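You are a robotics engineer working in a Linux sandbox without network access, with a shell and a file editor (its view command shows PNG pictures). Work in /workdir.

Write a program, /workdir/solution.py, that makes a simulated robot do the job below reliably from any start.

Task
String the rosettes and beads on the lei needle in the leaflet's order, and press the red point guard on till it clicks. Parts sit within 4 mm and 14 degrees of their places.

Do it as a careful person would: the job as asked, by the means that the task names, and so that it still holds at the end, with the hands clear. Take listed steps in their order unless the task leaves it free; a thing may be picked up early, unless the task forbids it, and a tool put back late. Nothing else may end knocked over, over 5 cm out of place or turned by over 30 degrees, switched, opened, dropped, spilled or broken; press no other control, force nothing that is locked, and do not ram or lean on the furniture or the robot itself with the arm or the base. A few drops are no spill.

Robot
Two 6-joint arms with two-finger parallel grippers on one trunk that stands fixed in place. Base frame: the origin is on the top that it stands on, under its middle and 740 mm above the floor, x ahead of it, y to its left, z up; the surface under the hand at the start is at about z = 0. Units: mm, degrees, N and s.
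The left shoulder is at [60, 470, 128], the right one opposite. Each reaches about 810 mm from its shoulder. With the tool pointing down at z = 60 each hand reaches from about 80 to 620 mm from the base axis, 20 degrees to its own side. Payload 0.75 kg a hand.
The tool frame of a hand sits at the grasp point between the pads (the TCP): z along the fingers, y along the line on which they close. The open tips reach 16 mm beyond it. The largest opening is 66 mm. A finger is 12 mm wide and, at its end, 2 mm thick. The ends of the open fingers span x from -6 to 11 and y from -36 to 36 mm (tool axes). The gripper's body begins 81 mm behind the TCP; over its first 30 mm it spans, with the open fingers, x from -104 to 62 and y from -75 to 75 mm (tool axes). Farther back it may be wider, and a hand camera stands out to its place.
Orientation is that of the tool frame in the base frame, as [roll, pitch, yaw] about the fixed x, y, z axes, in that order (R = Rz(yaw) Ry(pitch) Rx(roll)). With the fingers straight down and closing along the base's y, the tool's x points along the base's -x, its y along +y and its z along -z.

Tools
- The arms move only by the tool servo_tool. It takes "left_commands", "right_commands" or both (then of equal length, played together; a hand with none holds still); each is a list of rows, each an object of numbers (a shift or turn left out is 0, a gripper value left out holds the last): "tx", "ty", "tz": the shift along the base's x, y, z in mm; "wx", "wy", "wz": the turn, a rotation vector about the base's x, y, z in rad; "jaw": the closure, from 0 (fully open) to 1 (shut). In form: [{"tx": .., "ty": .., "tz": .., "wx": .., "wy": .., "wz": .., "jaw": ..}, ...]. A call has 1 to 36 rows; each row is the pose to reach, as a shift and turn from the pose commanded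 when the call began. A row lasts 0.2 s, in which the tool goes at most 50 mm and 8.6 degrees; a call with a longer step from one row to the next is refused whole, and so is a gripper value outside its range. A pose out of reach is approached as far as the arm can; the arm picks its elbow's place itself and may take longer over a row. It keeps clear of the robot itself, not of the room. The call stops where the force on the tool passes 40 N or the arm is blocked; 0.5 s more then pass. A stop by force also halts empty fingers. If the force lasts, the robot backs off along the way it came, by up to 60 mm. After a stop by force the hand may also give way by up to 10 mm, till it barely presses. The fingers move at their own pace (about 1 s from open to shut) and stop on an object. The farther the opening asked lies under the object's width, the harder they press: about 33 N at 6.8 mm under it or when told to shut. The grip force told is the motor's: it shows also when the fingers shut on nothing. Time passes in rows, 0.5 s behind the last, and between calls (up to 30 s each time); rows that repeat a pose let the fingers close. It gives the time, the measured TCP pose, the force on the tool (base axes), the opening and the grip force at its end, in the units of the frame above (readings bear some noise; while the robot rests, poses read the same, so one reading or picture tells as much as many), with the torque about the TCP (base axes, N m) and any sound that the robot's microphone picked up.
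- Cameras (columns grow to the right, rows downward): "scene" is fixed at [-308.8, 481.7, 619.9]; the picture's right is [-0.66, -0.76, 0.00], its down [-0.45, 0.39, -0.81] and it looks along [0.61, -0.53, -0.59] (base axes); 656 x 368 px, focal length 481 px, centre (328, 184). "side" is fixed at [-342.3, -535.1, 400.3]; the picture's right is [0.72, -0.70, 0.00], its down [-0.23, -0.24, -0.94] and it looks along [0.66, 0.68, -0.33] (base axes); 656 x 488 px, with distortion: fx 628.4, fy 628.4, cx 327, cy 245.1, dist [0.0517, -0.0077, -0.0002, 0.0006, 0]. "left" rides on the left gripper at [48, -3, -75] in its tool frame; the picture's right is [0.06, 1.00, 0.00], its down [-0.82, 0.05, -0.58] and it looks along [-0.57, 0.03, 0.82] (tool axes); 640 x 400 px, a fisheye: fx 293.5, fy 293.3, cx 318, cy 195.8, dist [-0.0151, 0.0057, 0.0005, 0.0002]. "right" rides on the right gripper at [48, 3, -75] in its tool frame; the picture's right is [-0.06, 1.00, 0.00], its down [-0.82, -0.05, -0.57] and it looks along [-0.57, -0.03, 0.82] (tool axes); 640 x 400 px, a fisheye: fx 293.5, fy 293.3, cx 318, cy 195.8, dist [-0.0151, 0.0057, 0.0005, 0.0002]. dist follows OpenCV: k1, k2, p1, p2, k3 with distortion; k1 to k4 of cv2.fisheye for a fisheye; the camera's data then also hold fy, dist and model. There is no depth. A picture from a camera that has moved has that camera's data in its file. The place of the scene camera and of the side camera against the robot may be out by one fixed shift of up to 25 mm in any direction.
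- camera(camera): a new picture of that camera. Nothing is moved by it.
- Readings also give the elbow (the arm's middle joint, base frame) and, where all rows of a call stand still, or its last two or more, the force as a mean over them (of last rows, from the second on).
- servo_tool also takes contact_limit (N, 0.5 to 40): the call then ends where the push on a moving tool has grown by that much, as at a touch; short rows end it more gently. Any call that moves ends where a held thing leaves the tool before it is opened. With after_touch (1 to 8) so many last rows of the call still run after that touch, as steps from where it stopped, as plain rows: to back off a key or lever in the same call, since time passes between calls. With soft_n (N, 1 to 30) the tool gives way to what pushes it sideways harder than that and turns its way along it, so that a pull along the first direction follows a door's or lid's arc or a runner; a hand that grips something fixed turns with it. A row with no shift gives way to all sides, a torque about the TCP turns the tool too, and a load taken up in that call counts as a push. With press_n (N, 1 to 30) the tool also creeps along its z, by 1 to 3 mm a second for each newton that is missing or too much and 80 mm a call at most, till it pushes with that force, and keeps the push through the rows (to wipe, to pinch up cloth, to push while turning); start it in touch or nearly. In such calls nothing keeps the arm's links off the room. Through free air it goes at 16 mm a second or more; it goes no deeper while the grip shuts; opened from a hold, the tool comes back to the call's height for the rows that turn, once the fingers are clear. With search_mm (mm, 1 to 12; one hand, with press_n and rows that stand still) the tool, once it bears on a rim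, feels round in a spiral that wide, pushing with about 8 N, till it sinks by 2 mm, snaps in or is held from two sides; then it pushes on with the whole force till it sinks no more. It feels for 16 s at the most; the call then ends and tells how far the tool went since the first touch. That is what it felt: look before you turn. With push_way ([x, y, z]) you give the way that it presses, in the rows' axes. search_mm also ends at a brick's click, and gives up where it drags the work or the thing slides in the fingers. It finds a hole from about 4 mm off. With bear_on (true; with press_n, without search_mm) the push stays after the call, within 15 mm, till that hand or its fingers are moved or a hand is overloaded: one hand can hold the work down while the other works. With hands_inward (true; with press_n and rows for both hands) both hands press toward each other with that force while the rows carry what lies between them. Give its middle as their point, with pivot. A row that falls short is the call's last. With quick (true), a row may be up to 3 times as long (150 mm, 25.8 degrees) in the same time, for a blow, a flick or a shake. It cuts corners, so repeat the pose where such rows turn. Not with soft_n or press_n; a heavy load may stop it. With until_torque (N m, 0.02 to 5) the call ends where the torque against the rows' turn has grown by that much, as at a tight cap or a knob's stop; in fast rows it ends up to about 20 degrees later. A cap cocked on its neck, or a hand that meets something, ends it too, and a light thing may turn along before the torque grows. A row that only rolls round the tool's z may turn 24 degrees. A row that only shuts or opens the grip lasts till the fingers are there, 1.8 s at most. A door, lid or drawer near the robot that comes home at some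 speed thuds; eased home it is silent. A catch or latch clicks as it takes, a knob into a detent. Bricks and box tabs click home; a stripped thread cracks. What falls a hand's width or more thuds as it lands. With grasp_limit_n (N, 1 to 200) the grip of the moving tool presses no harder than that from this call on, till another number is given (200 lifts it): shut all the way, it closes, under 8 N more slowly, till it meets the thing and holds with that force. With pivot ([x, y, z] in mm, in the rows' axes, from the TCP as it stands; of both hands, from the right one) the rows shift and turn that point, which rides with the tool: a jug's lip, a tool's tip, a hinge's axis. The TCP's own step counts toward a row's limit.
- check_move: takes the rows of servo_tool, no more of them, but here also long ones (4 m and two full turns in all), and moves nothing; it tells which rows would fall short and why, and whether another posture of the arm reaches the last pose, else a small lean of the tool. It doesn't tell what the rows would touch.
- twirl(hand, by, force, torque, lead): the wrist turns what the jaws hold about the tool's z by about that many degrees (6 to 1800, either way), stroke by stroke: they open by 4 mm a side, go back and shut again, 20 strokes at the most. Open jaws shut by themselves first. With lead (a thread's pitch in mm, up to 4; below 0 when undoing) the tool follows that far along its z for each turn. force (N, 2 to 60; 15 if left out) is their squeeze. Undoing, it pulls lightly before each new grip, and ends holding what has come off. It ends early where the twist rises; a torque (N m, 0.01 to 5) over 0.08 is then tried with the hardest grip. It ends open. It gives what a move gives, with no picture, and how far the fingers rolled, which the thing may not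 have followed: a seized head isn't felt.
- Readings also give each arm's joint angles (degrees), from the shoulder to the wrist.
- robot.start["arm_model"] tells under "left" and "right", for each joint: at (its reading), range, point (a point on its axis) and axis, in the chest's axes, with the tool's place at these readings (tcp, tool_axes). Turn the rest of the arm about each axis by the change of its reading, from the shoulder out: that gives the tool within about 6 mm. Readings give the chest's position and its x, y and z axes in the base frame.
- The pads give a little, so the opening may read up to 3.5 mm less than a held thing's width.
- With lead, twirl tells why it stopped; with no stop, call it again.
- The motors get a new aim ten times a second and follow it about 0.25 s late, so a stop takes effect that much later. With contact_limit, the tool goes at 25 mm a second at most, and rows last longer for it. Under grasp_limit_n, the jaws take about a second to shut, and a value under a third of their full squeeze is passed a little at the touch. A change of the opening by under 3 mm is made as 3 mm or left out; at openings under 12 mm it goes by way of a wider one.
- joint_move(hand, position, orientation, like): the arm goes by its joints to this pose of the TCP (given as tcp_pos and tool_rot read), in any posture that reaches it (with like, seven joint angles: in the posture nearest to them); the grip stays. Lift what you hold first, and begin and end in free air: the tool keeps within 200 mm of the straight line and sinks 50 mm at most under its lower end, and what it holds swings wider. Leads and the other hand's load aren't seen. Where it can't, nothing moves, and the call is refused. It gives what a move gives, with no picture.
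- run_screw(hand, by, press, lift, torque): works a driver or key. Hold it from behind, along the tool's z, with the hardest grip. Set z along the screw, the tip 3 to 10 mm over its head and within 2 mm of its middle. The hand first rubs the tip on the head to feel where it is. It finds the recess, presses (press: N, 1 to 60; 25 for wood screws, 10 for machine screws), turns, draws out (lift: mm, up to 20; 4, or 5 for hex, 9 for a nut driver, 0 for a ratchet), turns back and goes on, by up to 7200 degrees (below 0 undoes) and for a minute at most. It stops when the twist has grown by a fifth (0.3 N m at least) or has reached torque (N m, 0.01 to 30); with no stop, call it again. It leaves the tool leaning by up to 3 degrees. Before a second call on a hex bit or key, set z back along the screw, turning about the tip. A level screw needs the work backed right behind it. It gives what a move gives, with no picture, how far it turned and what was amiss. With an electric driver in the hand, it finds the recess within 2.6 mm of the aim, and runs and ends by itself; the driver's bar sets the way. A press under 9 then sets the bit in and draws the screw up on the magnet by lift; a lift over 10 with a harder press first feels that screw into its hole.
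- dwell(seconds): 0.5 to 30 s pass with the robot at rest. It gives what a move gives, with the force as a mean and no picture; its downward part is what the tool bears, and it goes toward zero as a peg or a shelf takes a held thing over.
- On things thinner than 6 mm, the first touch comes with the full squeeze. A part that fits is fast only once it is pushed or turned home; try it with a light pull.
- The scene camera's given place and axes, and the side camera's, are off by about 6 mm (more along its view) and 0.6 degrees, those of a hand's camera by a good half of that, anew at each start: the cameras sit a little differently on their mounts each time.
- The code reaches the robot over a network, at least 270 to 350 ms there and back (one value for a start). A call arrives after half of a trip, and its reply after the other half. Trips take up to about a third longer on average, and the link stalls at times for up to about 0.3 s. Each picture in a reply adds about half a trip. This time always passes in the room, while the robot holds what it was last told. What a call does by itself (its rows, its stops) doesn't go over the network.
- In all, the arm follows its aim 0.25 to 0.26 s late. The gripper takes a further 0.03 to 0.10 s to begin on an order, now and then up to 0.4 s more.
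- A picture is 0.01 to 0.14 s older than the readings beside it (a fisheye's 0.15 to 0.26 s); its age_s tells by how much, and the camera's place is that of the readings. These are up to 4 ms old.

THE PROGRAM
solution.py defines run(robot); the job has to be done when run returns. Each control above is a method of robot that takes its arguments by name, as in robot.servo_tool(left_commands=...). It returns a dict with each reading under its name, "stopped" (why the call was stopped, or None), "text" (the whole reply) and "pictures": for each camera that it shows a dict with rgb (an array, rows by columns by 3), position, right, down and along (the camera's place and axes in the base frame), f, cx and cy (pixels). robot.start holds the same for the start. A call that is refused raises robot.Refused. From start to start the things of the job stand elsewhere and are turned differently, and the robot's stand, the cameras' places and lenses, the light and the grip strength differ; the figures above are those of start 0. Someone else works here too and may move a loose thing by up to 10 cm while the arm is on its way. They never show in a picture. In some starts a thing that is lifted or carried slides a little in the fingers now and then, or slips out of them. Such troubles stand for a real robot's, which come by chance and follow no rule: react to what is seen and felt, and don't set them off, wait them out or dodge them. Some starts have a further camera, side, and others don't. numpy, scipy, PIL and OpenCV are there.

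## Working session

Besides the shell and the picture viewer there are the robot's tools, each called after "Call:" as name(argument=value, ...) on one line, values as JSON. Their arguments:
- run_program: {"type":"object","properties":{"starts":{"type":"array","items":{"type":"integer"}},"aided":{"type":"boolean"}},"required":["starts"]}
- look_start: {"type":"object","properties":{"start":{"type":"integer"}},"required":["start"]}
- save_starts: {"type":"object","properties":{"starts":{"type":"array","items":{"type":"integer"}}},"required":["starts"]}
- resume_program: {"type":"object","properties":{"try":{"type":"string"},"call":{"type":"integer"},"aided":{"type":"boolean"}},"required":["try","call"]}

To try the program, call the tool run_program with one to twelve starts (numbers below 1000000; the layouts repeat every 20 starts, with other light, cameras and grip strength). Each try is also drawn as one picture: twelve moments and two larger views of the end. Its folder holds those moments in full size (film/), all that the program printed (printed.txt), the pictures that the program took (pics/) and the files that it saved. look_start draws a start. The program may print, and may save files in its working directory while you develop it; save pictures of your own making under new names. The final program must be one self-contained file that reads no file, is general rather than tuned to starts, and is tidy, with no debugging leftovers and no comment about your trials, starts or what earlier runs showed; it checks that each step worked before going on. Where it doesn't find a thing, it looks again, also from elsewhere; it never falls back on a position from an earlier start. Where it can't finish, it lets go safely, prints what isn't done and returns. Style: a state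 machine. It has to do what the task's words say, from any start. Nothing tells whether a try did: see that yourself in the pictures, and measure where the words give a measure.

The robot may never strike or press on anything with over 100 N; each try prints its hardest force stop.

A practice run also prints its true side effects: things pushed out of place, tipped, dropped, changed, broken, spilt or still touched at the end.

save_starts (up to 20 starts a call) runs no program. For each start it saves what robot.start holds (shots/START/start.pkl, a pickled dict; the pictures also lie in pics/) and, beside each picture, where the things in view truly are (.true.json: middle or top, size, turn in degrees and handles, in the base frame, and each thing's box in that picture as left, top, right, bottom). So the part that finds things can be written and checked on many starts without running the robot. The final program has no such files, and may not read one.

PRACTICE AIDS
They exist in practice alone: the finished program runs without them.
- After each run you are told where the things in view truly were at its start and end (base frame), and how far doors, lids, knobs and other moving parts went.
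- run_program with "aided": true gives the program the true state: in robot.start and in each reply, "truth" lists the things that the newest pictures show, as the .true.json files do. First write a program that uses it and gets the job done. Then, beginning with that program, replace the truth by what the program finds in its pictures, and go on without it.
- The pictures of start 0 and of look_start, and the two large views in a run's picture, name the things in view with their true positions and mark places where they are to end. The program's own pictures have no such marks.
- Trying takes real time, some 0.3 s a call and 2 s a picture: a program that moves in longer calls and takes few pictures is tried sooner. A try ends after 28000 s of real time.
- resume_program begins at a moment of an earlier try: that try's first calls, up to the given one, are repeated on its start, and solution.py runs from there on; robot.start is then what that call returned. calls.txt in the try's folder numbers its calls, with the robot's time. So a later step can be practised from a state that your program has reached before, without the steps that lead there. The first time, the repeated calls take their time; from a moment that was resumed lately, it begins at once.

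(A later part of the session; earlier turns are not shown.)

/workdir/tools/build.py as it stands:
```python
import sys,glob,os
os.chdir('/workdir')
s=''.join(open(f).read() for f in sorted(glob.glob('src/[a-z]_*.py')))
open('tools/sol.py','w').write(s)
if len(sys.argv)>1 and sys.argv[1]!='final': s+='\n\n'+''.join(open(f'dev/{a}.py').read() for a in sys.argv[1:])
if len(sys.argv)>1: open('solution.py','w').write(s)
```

```bash
cd /workdir && ls && wc -l src/*.py && python3 tools/build.py final && wc -l solution.py && cat src/a_geom.py src/b_view.py
```

```text
dev
pics
runs
shots
solution.py
src
start0
tools
view
  185 src/a_geom.py
  155 src/b_view.py
  100 src/c_room.py
  194 src/d_arm.py
  148 src/e_survey.py
  227 src/f_parts.py
   96 src/g_plan.py
  518 src/h_job.py
 1623 total
1623 solution.py
from contextlib import suppress
from dataclasses import dataclass, replace
from itertools import cycle

import cv2
import numpy as np
from scipy import ndimage, optimize
from scipy.spatial.transform import Rotation

UP = np.array([0.0, 0.0, 1.0])
HANDS = ("left", "right")
WIDEST = 66.0
BOARD_TOP = 9.0
LEAFLET_WIDTH, LEAFLET_TOP = 420.0, 270.0


@dataclass(frozen=True)
class Kind:
    """A sort of thing: a body of revolution and its colour (hue in degrees, least strength)."""
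    name: str
    form: str
    radius: float
    half: float
    hue: float = None
    strength: float = 0.0


BLACK = Kind("black bead", "bead", 13.5, 11.0)
PURPLE = Kind("purple bead", "bead", 9.0, 7.0, 279, 0.2)
GREEN = Kind("green bead", "bead", 9.0, 7.0, 155, 0.2)
BLUE = Kind("blue rosette", "rosette", 24.0, 4.0, 236, 0.26)
PINK = Kind("pink rosette", "rosette", 24.0, 4.0, 316, 0.15)
WHITE = Kind("white rosette", "rosette", 24.0, 4.0)
GUARD = Kind("point guard", "guard", 7.0, 10.5, 354, 0.35)
STAND = Kind("needle stand", "disc", 55.0, 9.0, 176, 0.12)
KINDS = (BLACK, PURPLE, GREEN, BLUE, PINK, WHITE, GUARD, STAND)
LEAFLET_ORDER = (BLACK, BLUE, PURPLE, PINK, GREEN, WHITE, BLACK, PINK, PURPLE, WHITE, GREEN, BLUE, GUARD)


# ----------------------------------------------------------------------------- geometry

def norm(v):
    return np.linalg.norm(v, axis=-1)


def unit(v):
    v = np.asarray(v, float)
    return v / np.maximum(norm(v), 1e-12)[..., None]


def turn(vector):
    """Rotation matrices of rotation vectors."""
    v = np.asarray(vector, float)
    angle = np.maximum(norm(v), 1e-12)[..., None, None]
    k = np.cross(np.eye(3), v[..., None, :]) / angle
    return np.eye(3) + np.sin(angle) * k + (1 - np.cos(angle)) * k @ k


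def turn_vector(matrix):
    return Rotation.from_matrix(matrix).as_rotvec()


def squared_up(matrix):
    u, _, v = np.linalg.svd(np.asarray(matrix, float))
    return u @ v


def apply(matrix, vector):
    return np.einsum("...ij,...j->...i", matrix, vector)


def angle_between(a, b):
    return np.degrees(np.arccos(np.clip(np.sum(unit(a) * unit(b), -1), -1, 1)))


def turn_about(axis, a, b):
    """The angle about the axis that brings direction a round to direction b."""
    a, b = np.cross(axis, a), np.cross(axis, b)
    return np.arctan2(np.cross(a, b) @ axis, a @ b)


def swing(a, b):
    """The shortest rotation that takes direction a to direction b."""
    return turn(unit(np.cross(a, b)) * np.radians(angle_between(a, b)))


def across(axis):
    """Two unit vectors at right angles to the axis and to each other."""
    a = unit(np.cross(axis, [1.0, 0, 0] if abs(unit(axis)[0]) < 0.8 else [0, 1.0, 0]))
    return a, np.cross(unit(axis), a)


def wrapped(degrees):
    return (degrees + 180) % 360 - 180


def flat(heading):
    return np.array([np.cos(np.radians(heading)), np.sin(np.radians(heading)), 0.0])


def bearing(vector):
    return np.degrees(np.arctan2(vector[1], vector[0]))


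def attitude(heading, lean):
    """Tool axes with level jaws: the camera side faces the heading, and the fingers lean towards it."""
    lean = np.radians(lean)
    z = flat(heading) * np.sin(lean) - UP * np.cos(lean)
    x = flat(heading) * np.cos(lean) + UP * np.sin(lean)
    return np.column_stack([x, np.cross(z, x), z])


class Chain:
    """Kinematics of one arm, built from the robot's own arm model."""

    def __init__(self, start, hand):
        model = start["arm_model"][hand]
        live = [i for i, (low, high) in enumerate(model["range"]) if high > low]
        chest, axes = np.array(start["chest position"]), squared_up(start["chest axes"])
        self.live = live
        self.limits = np.radians(model["range"])[live]
        self.zero = np.radians(model["at"])[live]
        self.points = np.array(model["point"])[live] @ axes + chest
        self.axes = unit(np.array(model["axis"])[live] @ axes)
        self.tcp = np.array(model["tcp"]) @ axes + chest
        self.tool = squared_up(np.array(model["tool_axes"]) @ axes).T
        self.shoulder = self.points[1]
        self.hand_length = norm(self.tcp - self.points[4])
        self.span = norm(self.points[2] - self.points[1]) + norm(self.points[4] - self.points[2])

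    def links(self, q):
        """TCP, tool axes, and each joint's point and axis, for one or many sets of joint angles."""
        q = np.asarray(q, float)
        rot = np.broadcast_to(np.eye(3), q.shape[:-1] + (3, 3))
        shift = np.zeros(q.shape[:-1] + (3,))
        points, axes = [], []
        for i in range(6):
            axes.append(rot @ self.axes[i])
            points.append(rot @ self.points[i] + shift)
            step = turn(axes[-1] * (q[..., i, None] - self.zero[i]))
            rot, shift = step @ rot, apply(step, shift - points[-1]) + points[-1]
        return rot @ self.tcp + shift, rot @ self.tool, np.stack(points, -2), np.stack(axes, -2)

    def pose(self, q):
        return self.links(q)[:2]

    def follow(self, p, rot, q):
        """The joint angles next to q that give this pose, or None."""
        q = np.array(q, float)
        for _ in range(30):
            here, now, points, axes = self.links(q)
            miss = np.r_[p - here, 100 * turn_vector(rot @ now.T)]
            if norm(miss) < 0.005:
                return q
            jac = np.hstack([np.cross(axes, here - points), 100 * axes]).T
            step = np.linalg.solve(jac.T @ jac + np.eye(6), jac.T @ miss)
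            q += step * min(1.0, 0.35 / np.abs(step).max())
        return None

    def allows(self, q):
        """Whether the joints keep off their limits, off full stretch and off the wrist's dead point."""
        if q is None:
            return False
        inside = np.all((q > self.limits[:, 0] + np.radians(5)) & (q < self.limits[:, 1] - np.radians(5)))
        stretch = norm(self.links(q)[2][4] - self.shoulder) / self.span
        return bool(inside and 0.3 < stretch < 0.975 and abs(q[3]) < np.radians(115) and q[4] > np.radians(16))

    def solve(self, p, rot):
        """Joint angles for a pose with the elbow up and the wrist unflipped, or None if out of reach."""
        wrist = p - rot[:, 2] * self.hand_length - self.shoulder
        if not 0.3 < norm(wrist) / self.span < 0.975:
            return None
        q = np.radians([0.0, 0.0, 90.0, 0.0, 70.0, 0.0])
        swung = bearing(wrist) - bearing(self.points[4] - self.shoulder)
        q[0] = self.zero[0] + np.radians(wrapped(swung)) * np.sign(self.axes[0, 2])
        seed = self.pose(q)[1]
        q = self.follow(wrist + self.shoulder + seed[:, 2] * self.hand_length, seed, q)
        if q is None:
            return None
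        q[3:] = 0, np.pi / 2, 0
        for joint, column in ((3, 2), (4, 2), (5, 0)):
            _, now, _, axes = self.links(q)
            q[joint] += turn_about(axes[joint], now[:, column], rot[:, column])
        q = self.follow(p, rot, np.radians(wrapped(np.degrees(q))))
        return q if self.allows(q) else None


# ----------------------------------------------------------------------------- pictures

class View:
    """A hand camera's picture, with the joint readings and the opening at which it was taken."""

    def __init__(self, arm, picture):
        self.arm, self.q, self.width = arm, arm.q.copy(), arm.width
        self.rgb = np.asarray(picture["rgb"], np.uint8)
        self.focal = np.array([picture["f"], picture["fy"]])
        self.middle = np.array([picture["cx"], picture["cy"]])
        self.dist = np.r_[picture["dist"][3::-1], 1.0]
        self.errors = self.camera = None

    def eye(self):
        """The camera's place and axes in the base frame, by the arm's present calibration."""
        if self.errors is not self.arm.errors:
            self.errors, self.camera = self.arm.errors, self.arm.eye(self.q)
        return self.camera

    def pixels(self, local):
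        """Where points given in the camera's axes show in the picture."""
        side = np.maximum(norm(local[..., :2]), 1e-9)
        angle = np.arctan2(side, local[..., 2])
        return self.middle + self.focal * local[..., :2] * (angle * np.polyval(self.dist, angle ** 2) / side)[..., None]

    def project(self, points):
        place, axes = self.eye()
        return self.pixels((np.asarray(points, float) - place) @ axes)

    def rays(self, pixels):
        """Directions in the base frame along which the camera sees these pixels."""
        plane = (np.asarray(pixels, float) - self.middle) / self.focal
        spread = angle = np.maximum(norm(plane), 1e-9)
        for _ in range(5):
            angle = spread / np.polyval(self.dist, angle ** 2)
        local = np.concatenate([plane * (np.sin(angle) / spread)[..., None], np.cos(angle)[..., None]], -1)
        return local @ self.eye()[1].T

    def on_level(self, pixels, height):
        """The points at this height that the pixels show."""
        place, rays = self.eye()[0], self.rays(pixels)
        return place + rays * ((height - place[2]) / np.minimum(rays[..., 2], -1e-3))[..., None]

    def colours(self, pixels):
        """The white-balanced colours at these pixels."""
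        at = np.asarray(pixels, np.float32)
        found = cv2.remap(self.rgb.astype(np.float32), at.reshape(len(at), -1, 2), None, cv2.INTER_LINEAR)
        return found.reshape(at.shape[:-1] + (3,)) / self.arm.white

    def level(self):
        """The usual brightness of the lit surroundings."""
        bright = self.rgb[::4, ::4].max(-1)
        return float(np.median(bright[bright > 0.55 * np.percentile(bright, 85)]))

    def hidden(self):
        """Where the fingers, other large dark things or the lens's rim hide the table."""
        dark = (cv2.blur(self.rgb, (3, 3)).max(-1) < 0.47 * self.level()).astype(np.uint8)
        _, labels, stats, _ = cv2.connectedComponentsWithStats(dark)
        edge = np.unique(np.r_[labels[-1], labels[:, 0], labels[:, -1]])
        mask = np.isin(labels, edge[(edge > 0) & (stats[edge, cv2.CC_STAT_AREA] > 1500)]).astype(np.uint8)
        mask[[0, -1]] = mask[:, [0, -1]] = 1
        return cv2.dilate(mask, np.ones((3, 3)))


def neutral(pictures):
    """The colour cast that the pictures have in common."""
    rgb = np.concatenate([np.asarray(p, float)[::4, ::4].reshape(-1, 3) for p in pictures])
    logs = np.log(rgb[(rgb.min(1) > 80) & (rgb.max(1) < 245)])
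    return np.exp(np.median(logs - logs.mean(1, keepdims=True), 0)).astype(np.float32)


def tint(rgb):
    """Colour without brightness, as a complex number: its angle is the hue, its size the strength."""
    r, g, b = np.moveaxis(np.log(rgb + 12), -1, 0)
    return (2 * r - g - b) / 3 + 1j * (g - b) / np.sqrt(3)


def coloured(shade, kind):
    """Which tints are those of this kind of thing."""
    turned = shade * np.exp(-1j * np.radians(kind.hue))
    return (turned.real > kind.strength) & (np.abs(turned.imag) < 0.36 * turned.real)


@dataclass
class Sighting:
    """A thing seen in one picture."""
    kind: Kind
    view: View
    pixel: np.ndarray

    def place(self):
        return self.view.on_level(self.pixel, usual_height(self.kind))


def usual_height(kind):
    return 21.0 if kind.form == "rosette" else BOARD_TOP + min(kind.half, kind.radius) - 2 * (kind is not STAND)


def disc(radius):
    return cv2.getStructuringElement(cv2.MORPH_ELLIPSE, (2 * radius + 1,) * 2)


def masks(kind, shade, bright, ground):
    """The parts of a map that look like this kind of thing; a white rosette shows by its brightness or by its slits."""
    if kind is BLACK:
        return [((bright < 0.58 * ground) & (np.abs(shade) < 0.2), 1)]
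    if kind is not WHITE:
        return [(coloured(shade, kind), 3 if kind.form == "rosette" else 1)]
    slits = cv2.morphologyEx(np.log(bright + 12), cv2.MORPH_BLACKHAT, disc(2))
    return [((bright > 1.15 * ground) & (np.abs(shade) < 0.12), 3),
            ((slits > 0.07) & (np.abs(ndimage.gaussian_filter(shade, 2)) < 0.12), 5)]


def sightings(view, kinds=KINDS, height=18.0, step=1.25):
    """All that looks like one of the kinds, sought in a map of the table drawn from the picture."""
    eye = view.eye()[0]
    reach = np.arange(-1.45, 1.45, step / (eye[2] - height)) * (eye[2] - height)
    xs, ys = (reach[(low < eye[i] + reach) & (eye[i] + reach < high)] + eye[i]
              for i, (low, high) in enumerate(((-150, 700), (-680, 680))))
    grid = np.stack([*np.meshgrid(xs, ys, indexing="ij"), np.full((len(xs), len(ys)), height)], -1)
    pixels = view.project(grid).astype(np.float32)
    hidden = cv2.remap(view.hidden(), pixels, None, cv2.INTER_NEAREST, borderValue=1) > 0
    hidden[[0, -1]] = hidden[:, [0, -1]] = True
    rgb = cv2.GaussianBlur(view.colours(pixels), (0, 0), 0.7)
    shade, bright = tint(rgb), np.clip(rgb.max(-1), 1, 255)
    ground = cv2.medianBlur(bright.astype(np.uint8), 2 * int(38 / step) + 1) + 1.0
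    found = []
    for kind, mask, gap in ((kind, *entry) for kind in kinds for entry in masks(kind, shade, bright, ground)):
        mask = cv2.morphologyEx((mask & ~hidden).astype(np.uint8), cv2.MORPH_CLOSE, disc(gap))
        mask = cv2.morphologyEx(ndimage.binary_fill_holes(mask).astype(np.uint8), cv2.MORPH_OPEN, disc(int(kind.radius / 3 / step) + 1))
        for contour in cv2.findContours(mask, cv2.RETR_EXTERNAL, cv2.CHAIN_APPROX_NONE)[0]:
            hull = cv2.convexHull(contour)
            moments = cv2.moments(hull)
            if moments["m00"] < 20:
                continue
            column, row = moments["m10"] / moments["m00"], moments["m01"] / moments["m00"]
            place = np.array([xs[0] + row * step, ys[0] + column * step, height])
            slant = 1 / unit(eye - place)[2]
            stretch = slant if kind.form in ("bead", "guard") else 1 + 0.3 * (slant - 1)
            size = (np.sqrt(moments["m00"] / np.pi / stretch) + 0.5) * step / (8.2 if kind is GUARD else kind.radius)
            low, high = np.linalg.eigvalsh([[moments["mu20"], moments["mu11"]], [moments["mu11"], moments["mu02"]]])
            inside = cv2.fillConvexPoly(np.zeros_like(mask), hull, 1)
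            rim = cv2.dilate(inside, disc(3)) > cv2.dilate(inside, disc(1))
            plain = (np.abs(shade[rim]) < 0.19) | coloured(shade[rim], STAND) & (kind not in (GREEN, STAND))
            plausible = ((0.62 if kind in (GREEN, PURPLE) else 0.72) < size < 1.25
                         and cv2.contourArea(contour) > 0.85 * moments["m00"]
                         and np.sqrt(high / low) < stretch * (1.8 if kind is GUARD else 1.3)
                         and hidden[rim].mean() < 0.04 and plain.mean() > 0.6)
            if kind is WHITE:
                plausible = plausible and bright[inside > 0].mean() > 0.75 * ground[inside > 0].mean()
            if plausible and not any(other.kind is kind and norm(other.place() - place) < kind.radius for other in found):
                found.append(Sighting(kind, view, view.project(place)))
    return found
```

```bash
cd /workdir && cat src/c_room.py src/d_arm.py
```

```text
# ----------------------------------------------------------------------------- keeping clear

CARRY_HEIGHT, TRAVEL_HEIGHT = 75.0, 285.0
FINGER_BALLS = np.array([(1, 12, 6.5), (2, 1, 9), (5, -14, 12), (9, -34, 18), (14, -60, 25)], float)  # out, z, radius
BODY_BALLS = np.array([(0, y, -100, 28) for y in (-52, -18, 18, 52)]
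                      + [(-78, 0, -105, 43), (-42, 0, -115, 25), (50, 0, -82, 18),
                         (0, 0, -135, 36), (0, 0, -170, 38), (0, 0, -205, 44)], float)
FINGERS = slice(0, 2 * len(FINGER_BALLS))
BODY = slice(2 * len(FINGER_BALLS), None)


def arm_balls(chain, q, opening):
    """Centres and radii of balls that wrap the fingers, the hand and the arm at these joint angles."""
    p, rot, points, _ = chain.links(q)
    fingers = [(0, side * (opening / 2 + out), z, radius) for side in (-1, 1) for out, z, radius in FINGER_BALLS]
    hand = np.vstack([fingers, BODY_BALLS])
    shoulder, elbow, wrist = (points[..., i, None, :] for i in (1, 2, 4))
    steps = np.linspace(0.15, 1, 7)[:, None]
    centres = [p[..., None, :] + hand[:, :3] @ np.swapaxes(rot, -1, -2),
               wrist + (elbow - wrist) * steps, shoulder + (elbow - shoulder) * steps[2:]]
    return np.concatenate(centres, -2), np.r_[hand[:, 3], 48, 44, 34, 32, 32, 38, 45, [40] * 5]


def outside(solid, points):
    """How far points lie outside a solid that is given by its planes (outward normal, offset)."""
    return norm(np.maximum(points @ solid[:, :3].T - solid[:, 3], 0))


class Room:
    """What an arm has to keep clear of: upright posts, balls, solids bounded by planes, and the table."""

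    def __init__(self, arm, other, posts, solids):
        trunk = [(-0.3 * max(z - 90, 0), 0, z, 28) for z in range(110, 600, 30)]
        bases = [(0, 0, 56, 45), (0, 0, 50, 110)] + [(arm.chain.shoulder[0], side * arm.chain.shoulder[1], *size)
                                                     for side in (-1, 1) for size in ((119, 25), (111, 80), (70, 160))]
        self.arm, self.solids, self.balls = arm, solids, np.array(trunk, float)
        if other is not None:
            centres, radii = arm_balls(other.chain, other.joints(), other.width)
            self.balls = np.vstack([trunk, np.c_[centres, radii + 10]])
        self.posts = np.array(bases + list(posts), float)

    def gaps(self, q, opening):
        """The free space round each of the arm's balls."""
        centres, radii = arm_balls(self.arm.chain, q, opening)
        sideways = norm(centres[..., None, :2] - self.posts[:, :2]) - self.posts[:, 2]
        above = centres[..., None, 2] - self.posts[:, 3]
        gaps = np.hypot(np.maximum(sideways, 0), np.maximum(above, 0)).min(-1)
        gaps = np.minimum(gaps, (norm(centres[..., None, :] - self.balls[:, :3]) - self.balls[:, 3]).min(-1))
        for solid in self.solids:
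            gaps = np.minimum(gaps, outside(solid, centres))
        gaps[..., BODY] = np.minimum(gaps[..., BODY], centres[..., BODY, 2] - BOARD_TOP)
        return (gaps - radii)[..., :-5]

    def rise(self, q, top, or_sink=False):
        """Joint angles along the way straight up from q to this height, or as far as the arm reaches."""
        chain, path = self.arm.chain, [q]
        p, rot = chain.pose(q)
        top = top if or_sink else max(top, p[2])
        for z in np.linspace(p[2], top, int(np.ceil(abs(top - p[2]) / 15)) + 1)[1:]:
            next_q = chain.follow(np.r_[p[:2], z], rot, path[-1])
            if not chain.allows(next_q):
                break
            path.append(next_q)

    def shouldered(self, q, top):
        """The joint angles at which the shoulder alone has raised the hand from q to this height."""
        path = q - np.radians(np.arange(0, 40, 2.0))[:, None] * np.eye(6)[1]
        return path[np.argmax(self.arm.chain.pose(path)[0][:, 2] > top - 15)]

    def route(self, goal, opening, load, margin):
        """Legs of joint angles that lead to the goal: up, across and down again. A load is kept low where it can be."""
        chain, start = self.arm.chain, self.arm.joints()
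        hub = chain.solve(np.r_[chain.shoulder[:2] + 300 * flat(-45 * self.arm.side)[:2], 320], attitude(135 * self.arm.side, 0))
        ways = [(0, None), (110, None), (TRAVEL_HEIGHT, None), (TRAVEL_HEIGHT + 45, None), (TRAVEL_HEIGHT, "shoulder"),
                (TRAVEL_HEIGHT + 90, "shoulder"), (TRAVEL_HEIGHT, "hub"), (0, "hub")]
        if load and chain.pose(start)[0][2] < CARRY_HEIGHT + 30:
            ways = [(CARRY_HEIGHT + more, None) for more in (0, 15, 30)] + ways
        for top, detour in ways:
            low = 0 < top < 110
            up, down = self.rise(start, top), self.rise(goal, top, low)[::-1]
            stops = [np.r_[hub[:5], (start[5] + goal[5]) / 2]] if detour == "hub" else []
            if detour is not None:
                stops = [self.shouldered(up[-1], top), *stops, self.shouldered(down[0], top)]
            stops = [up[-1], *stops, down[0]]
            level = np.vstack([np.linspace(a, b, int(np.degrees(np.abs(b - a).max()) / 1.5) + 2)
                               for a, b in zip(stops, stops[1:])])
            tips = chain.pose(level)[0]
            gaps = self.gaps(level, opening)
            gaps[:, FINGERS] -= load
            wanted = np.minimum(margin, np.minimum(*(gaps[end] - 3 + 0.15 * norm(tips - tips[end])[:, None] for end in (0, -1))))
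            short = norm(tips - tips[0]).max() < 110 and np.degrees(np.abs(goal - start).max()) < 30
            high = top >= TRAVEL_HEIGHT or gaps.min() >= margin and tips[:, 2].min() > (55 if low else 85)
            last = self.gaps(down, opening)
            clear = last.min() > 15 if low else last[:, FINGERS].min() > -3 and last[:, BODY].min() > 3
            if np.all(gaps >= wanted) and (short or high) and clear:
                return [leg for leg in (up, level, down) if len(leg) > 1]
        return None


# ----------------------------------------------------------------------------- arms

STICTION_STEP = 0.5  # how much farther the aim goes when the joints stick


class Trouble(Exception):
    """A step did not come out as it should."""


class OutOfReach(Trouble):
    """The arm could not get to a pose."""


class Arm:
    """One arm: its readings, its calibration and the ways it moves. Poses are true ones unless named as read."""

    def __init__(self, robot, hand):
        self.robot, self.hand = robot, hand
        self.side = 1 if hand == "left" else -1
        self.chain = Chain(robot.start, hand)
        self.errors = np.zeros(17)  # joint offsets (6), sag (5), shift (3) and turn (3) of the camera's mount
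        self.clicks, self.shut = 0, False
        self.white = neutral([robot.start["pictures"][hand]["rgb"]])
        self.note(robot.start)
        self.aim = p, rot = self.chain.pose(self.q)
        picture = robot.start["pictures"][hand]
        self.mount = (rot.T @ (np.array(picture["position"]) - p),
                      rot.T @ squared_up(np.transpose([picture[k] for k in ("right", "down", "along")])))

    def note(self, reply):
        """Take over the readings of a reply."""
        def reading(name):
            return np.array(reply[f"{self.hand}_{name}"], float)

        rot = Rotation.from_euler("xyz", reading("tool_rot"), degrees=True).as_matrix()
        coarse = np.radians(reading("joint angles"))[self.chain.live]
        fine = self.chain.follow(reading("tcp_pos"), rot, coarse)
        self.q = coarse if fine is None else fine
        self.force, self.width, self.squeeze = reading("force"), float(reading("grip_width")), float(reading("gripper_force"))
        self.clicks += any(word in str(reply.get("heard")) for word in ("snap", "click"))

    def holds(self):
        return self.shut and self.width > 8 and self.squeeze > 2

    def bend(self, q, errors=None):
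        """How far the true joint angles lie from their readings."""
        errors = self.errors if errors is None else errors
        p, rot, points, axes = self.chain.links(q)
        levers = np.cross(axes, (p - 110 * rot[..., 2])[..., None, :] - points)[..., 2] / 300
        return np.radians(errors[:6] + np.r_[0, errors[6:11]] * levers)

    def joints(self):
        return self.q + self.bend(self.q)

    def pose(self):
        return self.chain.pose(self.joints())

    def camera_in_tool(self, errors=None):
        errors = self.errors if errors is None else errors
        return self.mount[0] + errors[11:14], turn(np.radians(errors[14:17])) @ self.mount[1]

    def eye(self, q, errors=None):
        p, rot = self.chain.pose(q + self.bend(q, errors))
        place, axes = self.camera_in_tool(errors)
        return p + rot @ place, rot @ axes

    def look(self):
        return View(self, self.robot.camera(camera=self.hand)["pictures"][self.hand])

    def order(self, control, poses, opening=None, **options):
        """Hand poses as read to one of the robot's controls, and give its reply."""
        rows = []
        for p, rot in poses:
            step = np.r_[p - self.aim[0], turn_vector(rot @ self.aim[1].T)]
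            rows.append(dict(zip(("tx", "ty", "tz", "wx", "wy", "wz"), map(float, step))))
            if opening is not None:
                rows[-1]["jaw"] = float(np.clip(1 - opening / WIDEST, 0, 1))
        try:
            return control(**{self.hand + "_commands": rows}, **options)
        except self.robot.Refused as refusal:
            raise Trouble(f"a move was refused ({refusal})")

    def may_come_down(self, p, rot):
        """Whether the robot's own guard lets the hand, as open as it is now, come down onto a pose near by."""
        q = self.chain.solve(p, rot)
        p, rot = self.chain.pose(q - self.bend(q))
        return "fall short:" not in self.order(self.robot.check_move, [(p + z * UP, rot) for z in (35, 15, -6)])["text"]

    def play(self, poses, opening=None, **options):
        """Run through poses as read; a stop or a pose out of reach raises Trouble."""
        reply = self.order(self.robot.servo_tool, poses, opening, **options)
        self.note(reply)
        self.aim = self.chain.pose(self.q)
        self.shut |= opening == 0
        if reply["stopped"]:
            raise Trouble(f"the {self.hand} arm was {reply['stopped']}")
        if "out of reach" in reply["text"]:
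            raise OutOfReach(f"the {self.hand} arm fell short of a pose")
        self.aim = poses[-1]
        self.shut &= not opening

    def travel(self, legs, opening=None, pace=30.0):
        """Follow legs of true joint angles, resting a moment at the end of each."""
        poses = [self.aim]
        for leg in legs:
            for p, rot in zip(*self.chain.pose(leg - self.bend(leg))):
                poses += [(p, rot)]
            poses += [poses[-1]]
        poses = paced(poses, pace) + [poses[-1]]
        for first in range(0, len(poses), 25):
            self.play(poses[first:first + 25], opening)

    def nudge(self, shift):
        p, rot = self.aim
        rows = int(norm(shift) / 10) + 1
        self.play([(p + np.multiply(shift, k / rows), rot) for k in range(1, rows + 1)])

    def set_opening(self, opening):
        self.play([self.aim] * 5, opening)

    def grip(self, force):
        """Shut the fingers with this force, and wait until they are at rest."""
        for rows in (6, 1, 1, 1, 1):
            before = self.width
            self.play([self.aim] * rows, 0, grasp_limit_n=force)
            if abs(self.width - before) < 0.6:
                break

    def lag(self):
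        """How far the hand stays above its aim."""
        return self.chain.pose(self.q)[0][2] - self.aim[0][2]

    def lift(self, height, steered=0.0):
        """Raise the hand by about this much, or as far as it reaches; the steered part is done in short steps."""
        start = self.pose()[0]
        with suppress(OutOfReach):
            for _ in range(14):
                moved = self.pose()[0] - start
                if moved[2] > height - 4:
                    break
                if steered and moved[2] < steered:
                    self.nudge(UP * (3 + max(self.lag(), 0) / 2) - 0.8 * moved * [1, 1, 0])
                else:
                    self.nudge(UP * (height - moved[2] + max(self.lag(), 0) + 3))

    def lower(self, point, goal, gate, tolerance, push=None):
        """Steer a point of the hand down onto the goal, passing the gate's height only when in line.

        Ends where the hand is held up or, with a push (N), at that force or a click. Gives the height still missing."""
        outward = unit((goal - self.chain.shoulder) * [1, 1, 0])
        ways = np.array([outward, np.cross(UP, outward)])
        earlier, wound, height, free, waits, drop, clicks = np.zeros(2), np.zeros(2), None, None, 0, 0.0, self.clicks
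        for _ in range(90):
            p, now = self.pose()
            here = p + now @ point
            aside, short, clear = ways @ (goal - here), here[2] - goal[2], here[2] - gate
            if height is not None and (free is None or clear > 0 and height - here[2] > 0.6 * drop > 0):
                free = self.lag(), self.force[2]
            pressed, trailing = (self.force[2] - free[1], self.lag() - free[0]) if free and clear < 1 else (0, 0)
            held_up = trailing > 6 or trailing > 3 and pressed > 5
            if short < 0.6 or (held_up if push is None else pressed > push or self.clicks > clicks):
                return max(short, 0.0)
            if push is not None and pressed > 5 and norm(aside) > 2.5:
                break
            drop = min(np.clip(0.4 * clear, 1.8, 9) if clear > -2 else 3.0, max(short, 1.2))
            if 0 < clear < 9 and norm(aside) > tolerance + 0.15 * clear and waits < 12:
                drop, waits = 0.0, waits + 1
            stuck = (np.abs(aside) > 0.4) & (aside * earlier > 0.7 * earlier ** 2)
            freed = ~stuck & (aside * np.sign(wound) < 0.6)
            steer = 0.5 * aside * (np.abs(aside) > 0.25) + STICTION_STEP * np.sign(aside) * stuck - np.clip(0.35 * wound, -1.4, 1.4) * freed
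            earlier, wound, height = aside, (wound + steer * stuck) * ~freed, here[2]
            self.nudge(steer @ ways - drop * UP)
        raise Trouble(f"the {self.hand} hand could not be steered down")


def paced(poses, pace):
    """Rows along a string of poses, none longer than the pace or than a small turn; repeated poses stay."""
    rows, last = [], poses[0]
    for i in range(1, len(poses)):
        here, after = poses[i], poses[min(i + 1, len(poses) - 1)]
        if here is not after and here is not poses[i - 1] and stride(last, after, pace) <= 1:
            continue
        count = max(1, int(np.ceil(stride(last, here, pace))))
        spin = turn_vector(here[1] @ last[1].T)
        rows += [(last[0] + (here[0] - last[0]) * k / count, turn(spin * k / count) @ last[1])
                 for k in range(1, count + 1)]
        last = here
    return rows


def stride(a, b, pace):
    return max(norm(b[0] - a[0]) / pace, np.degrees(norm(turn_vector(b[1] @ a[1].T))) / 7)
```

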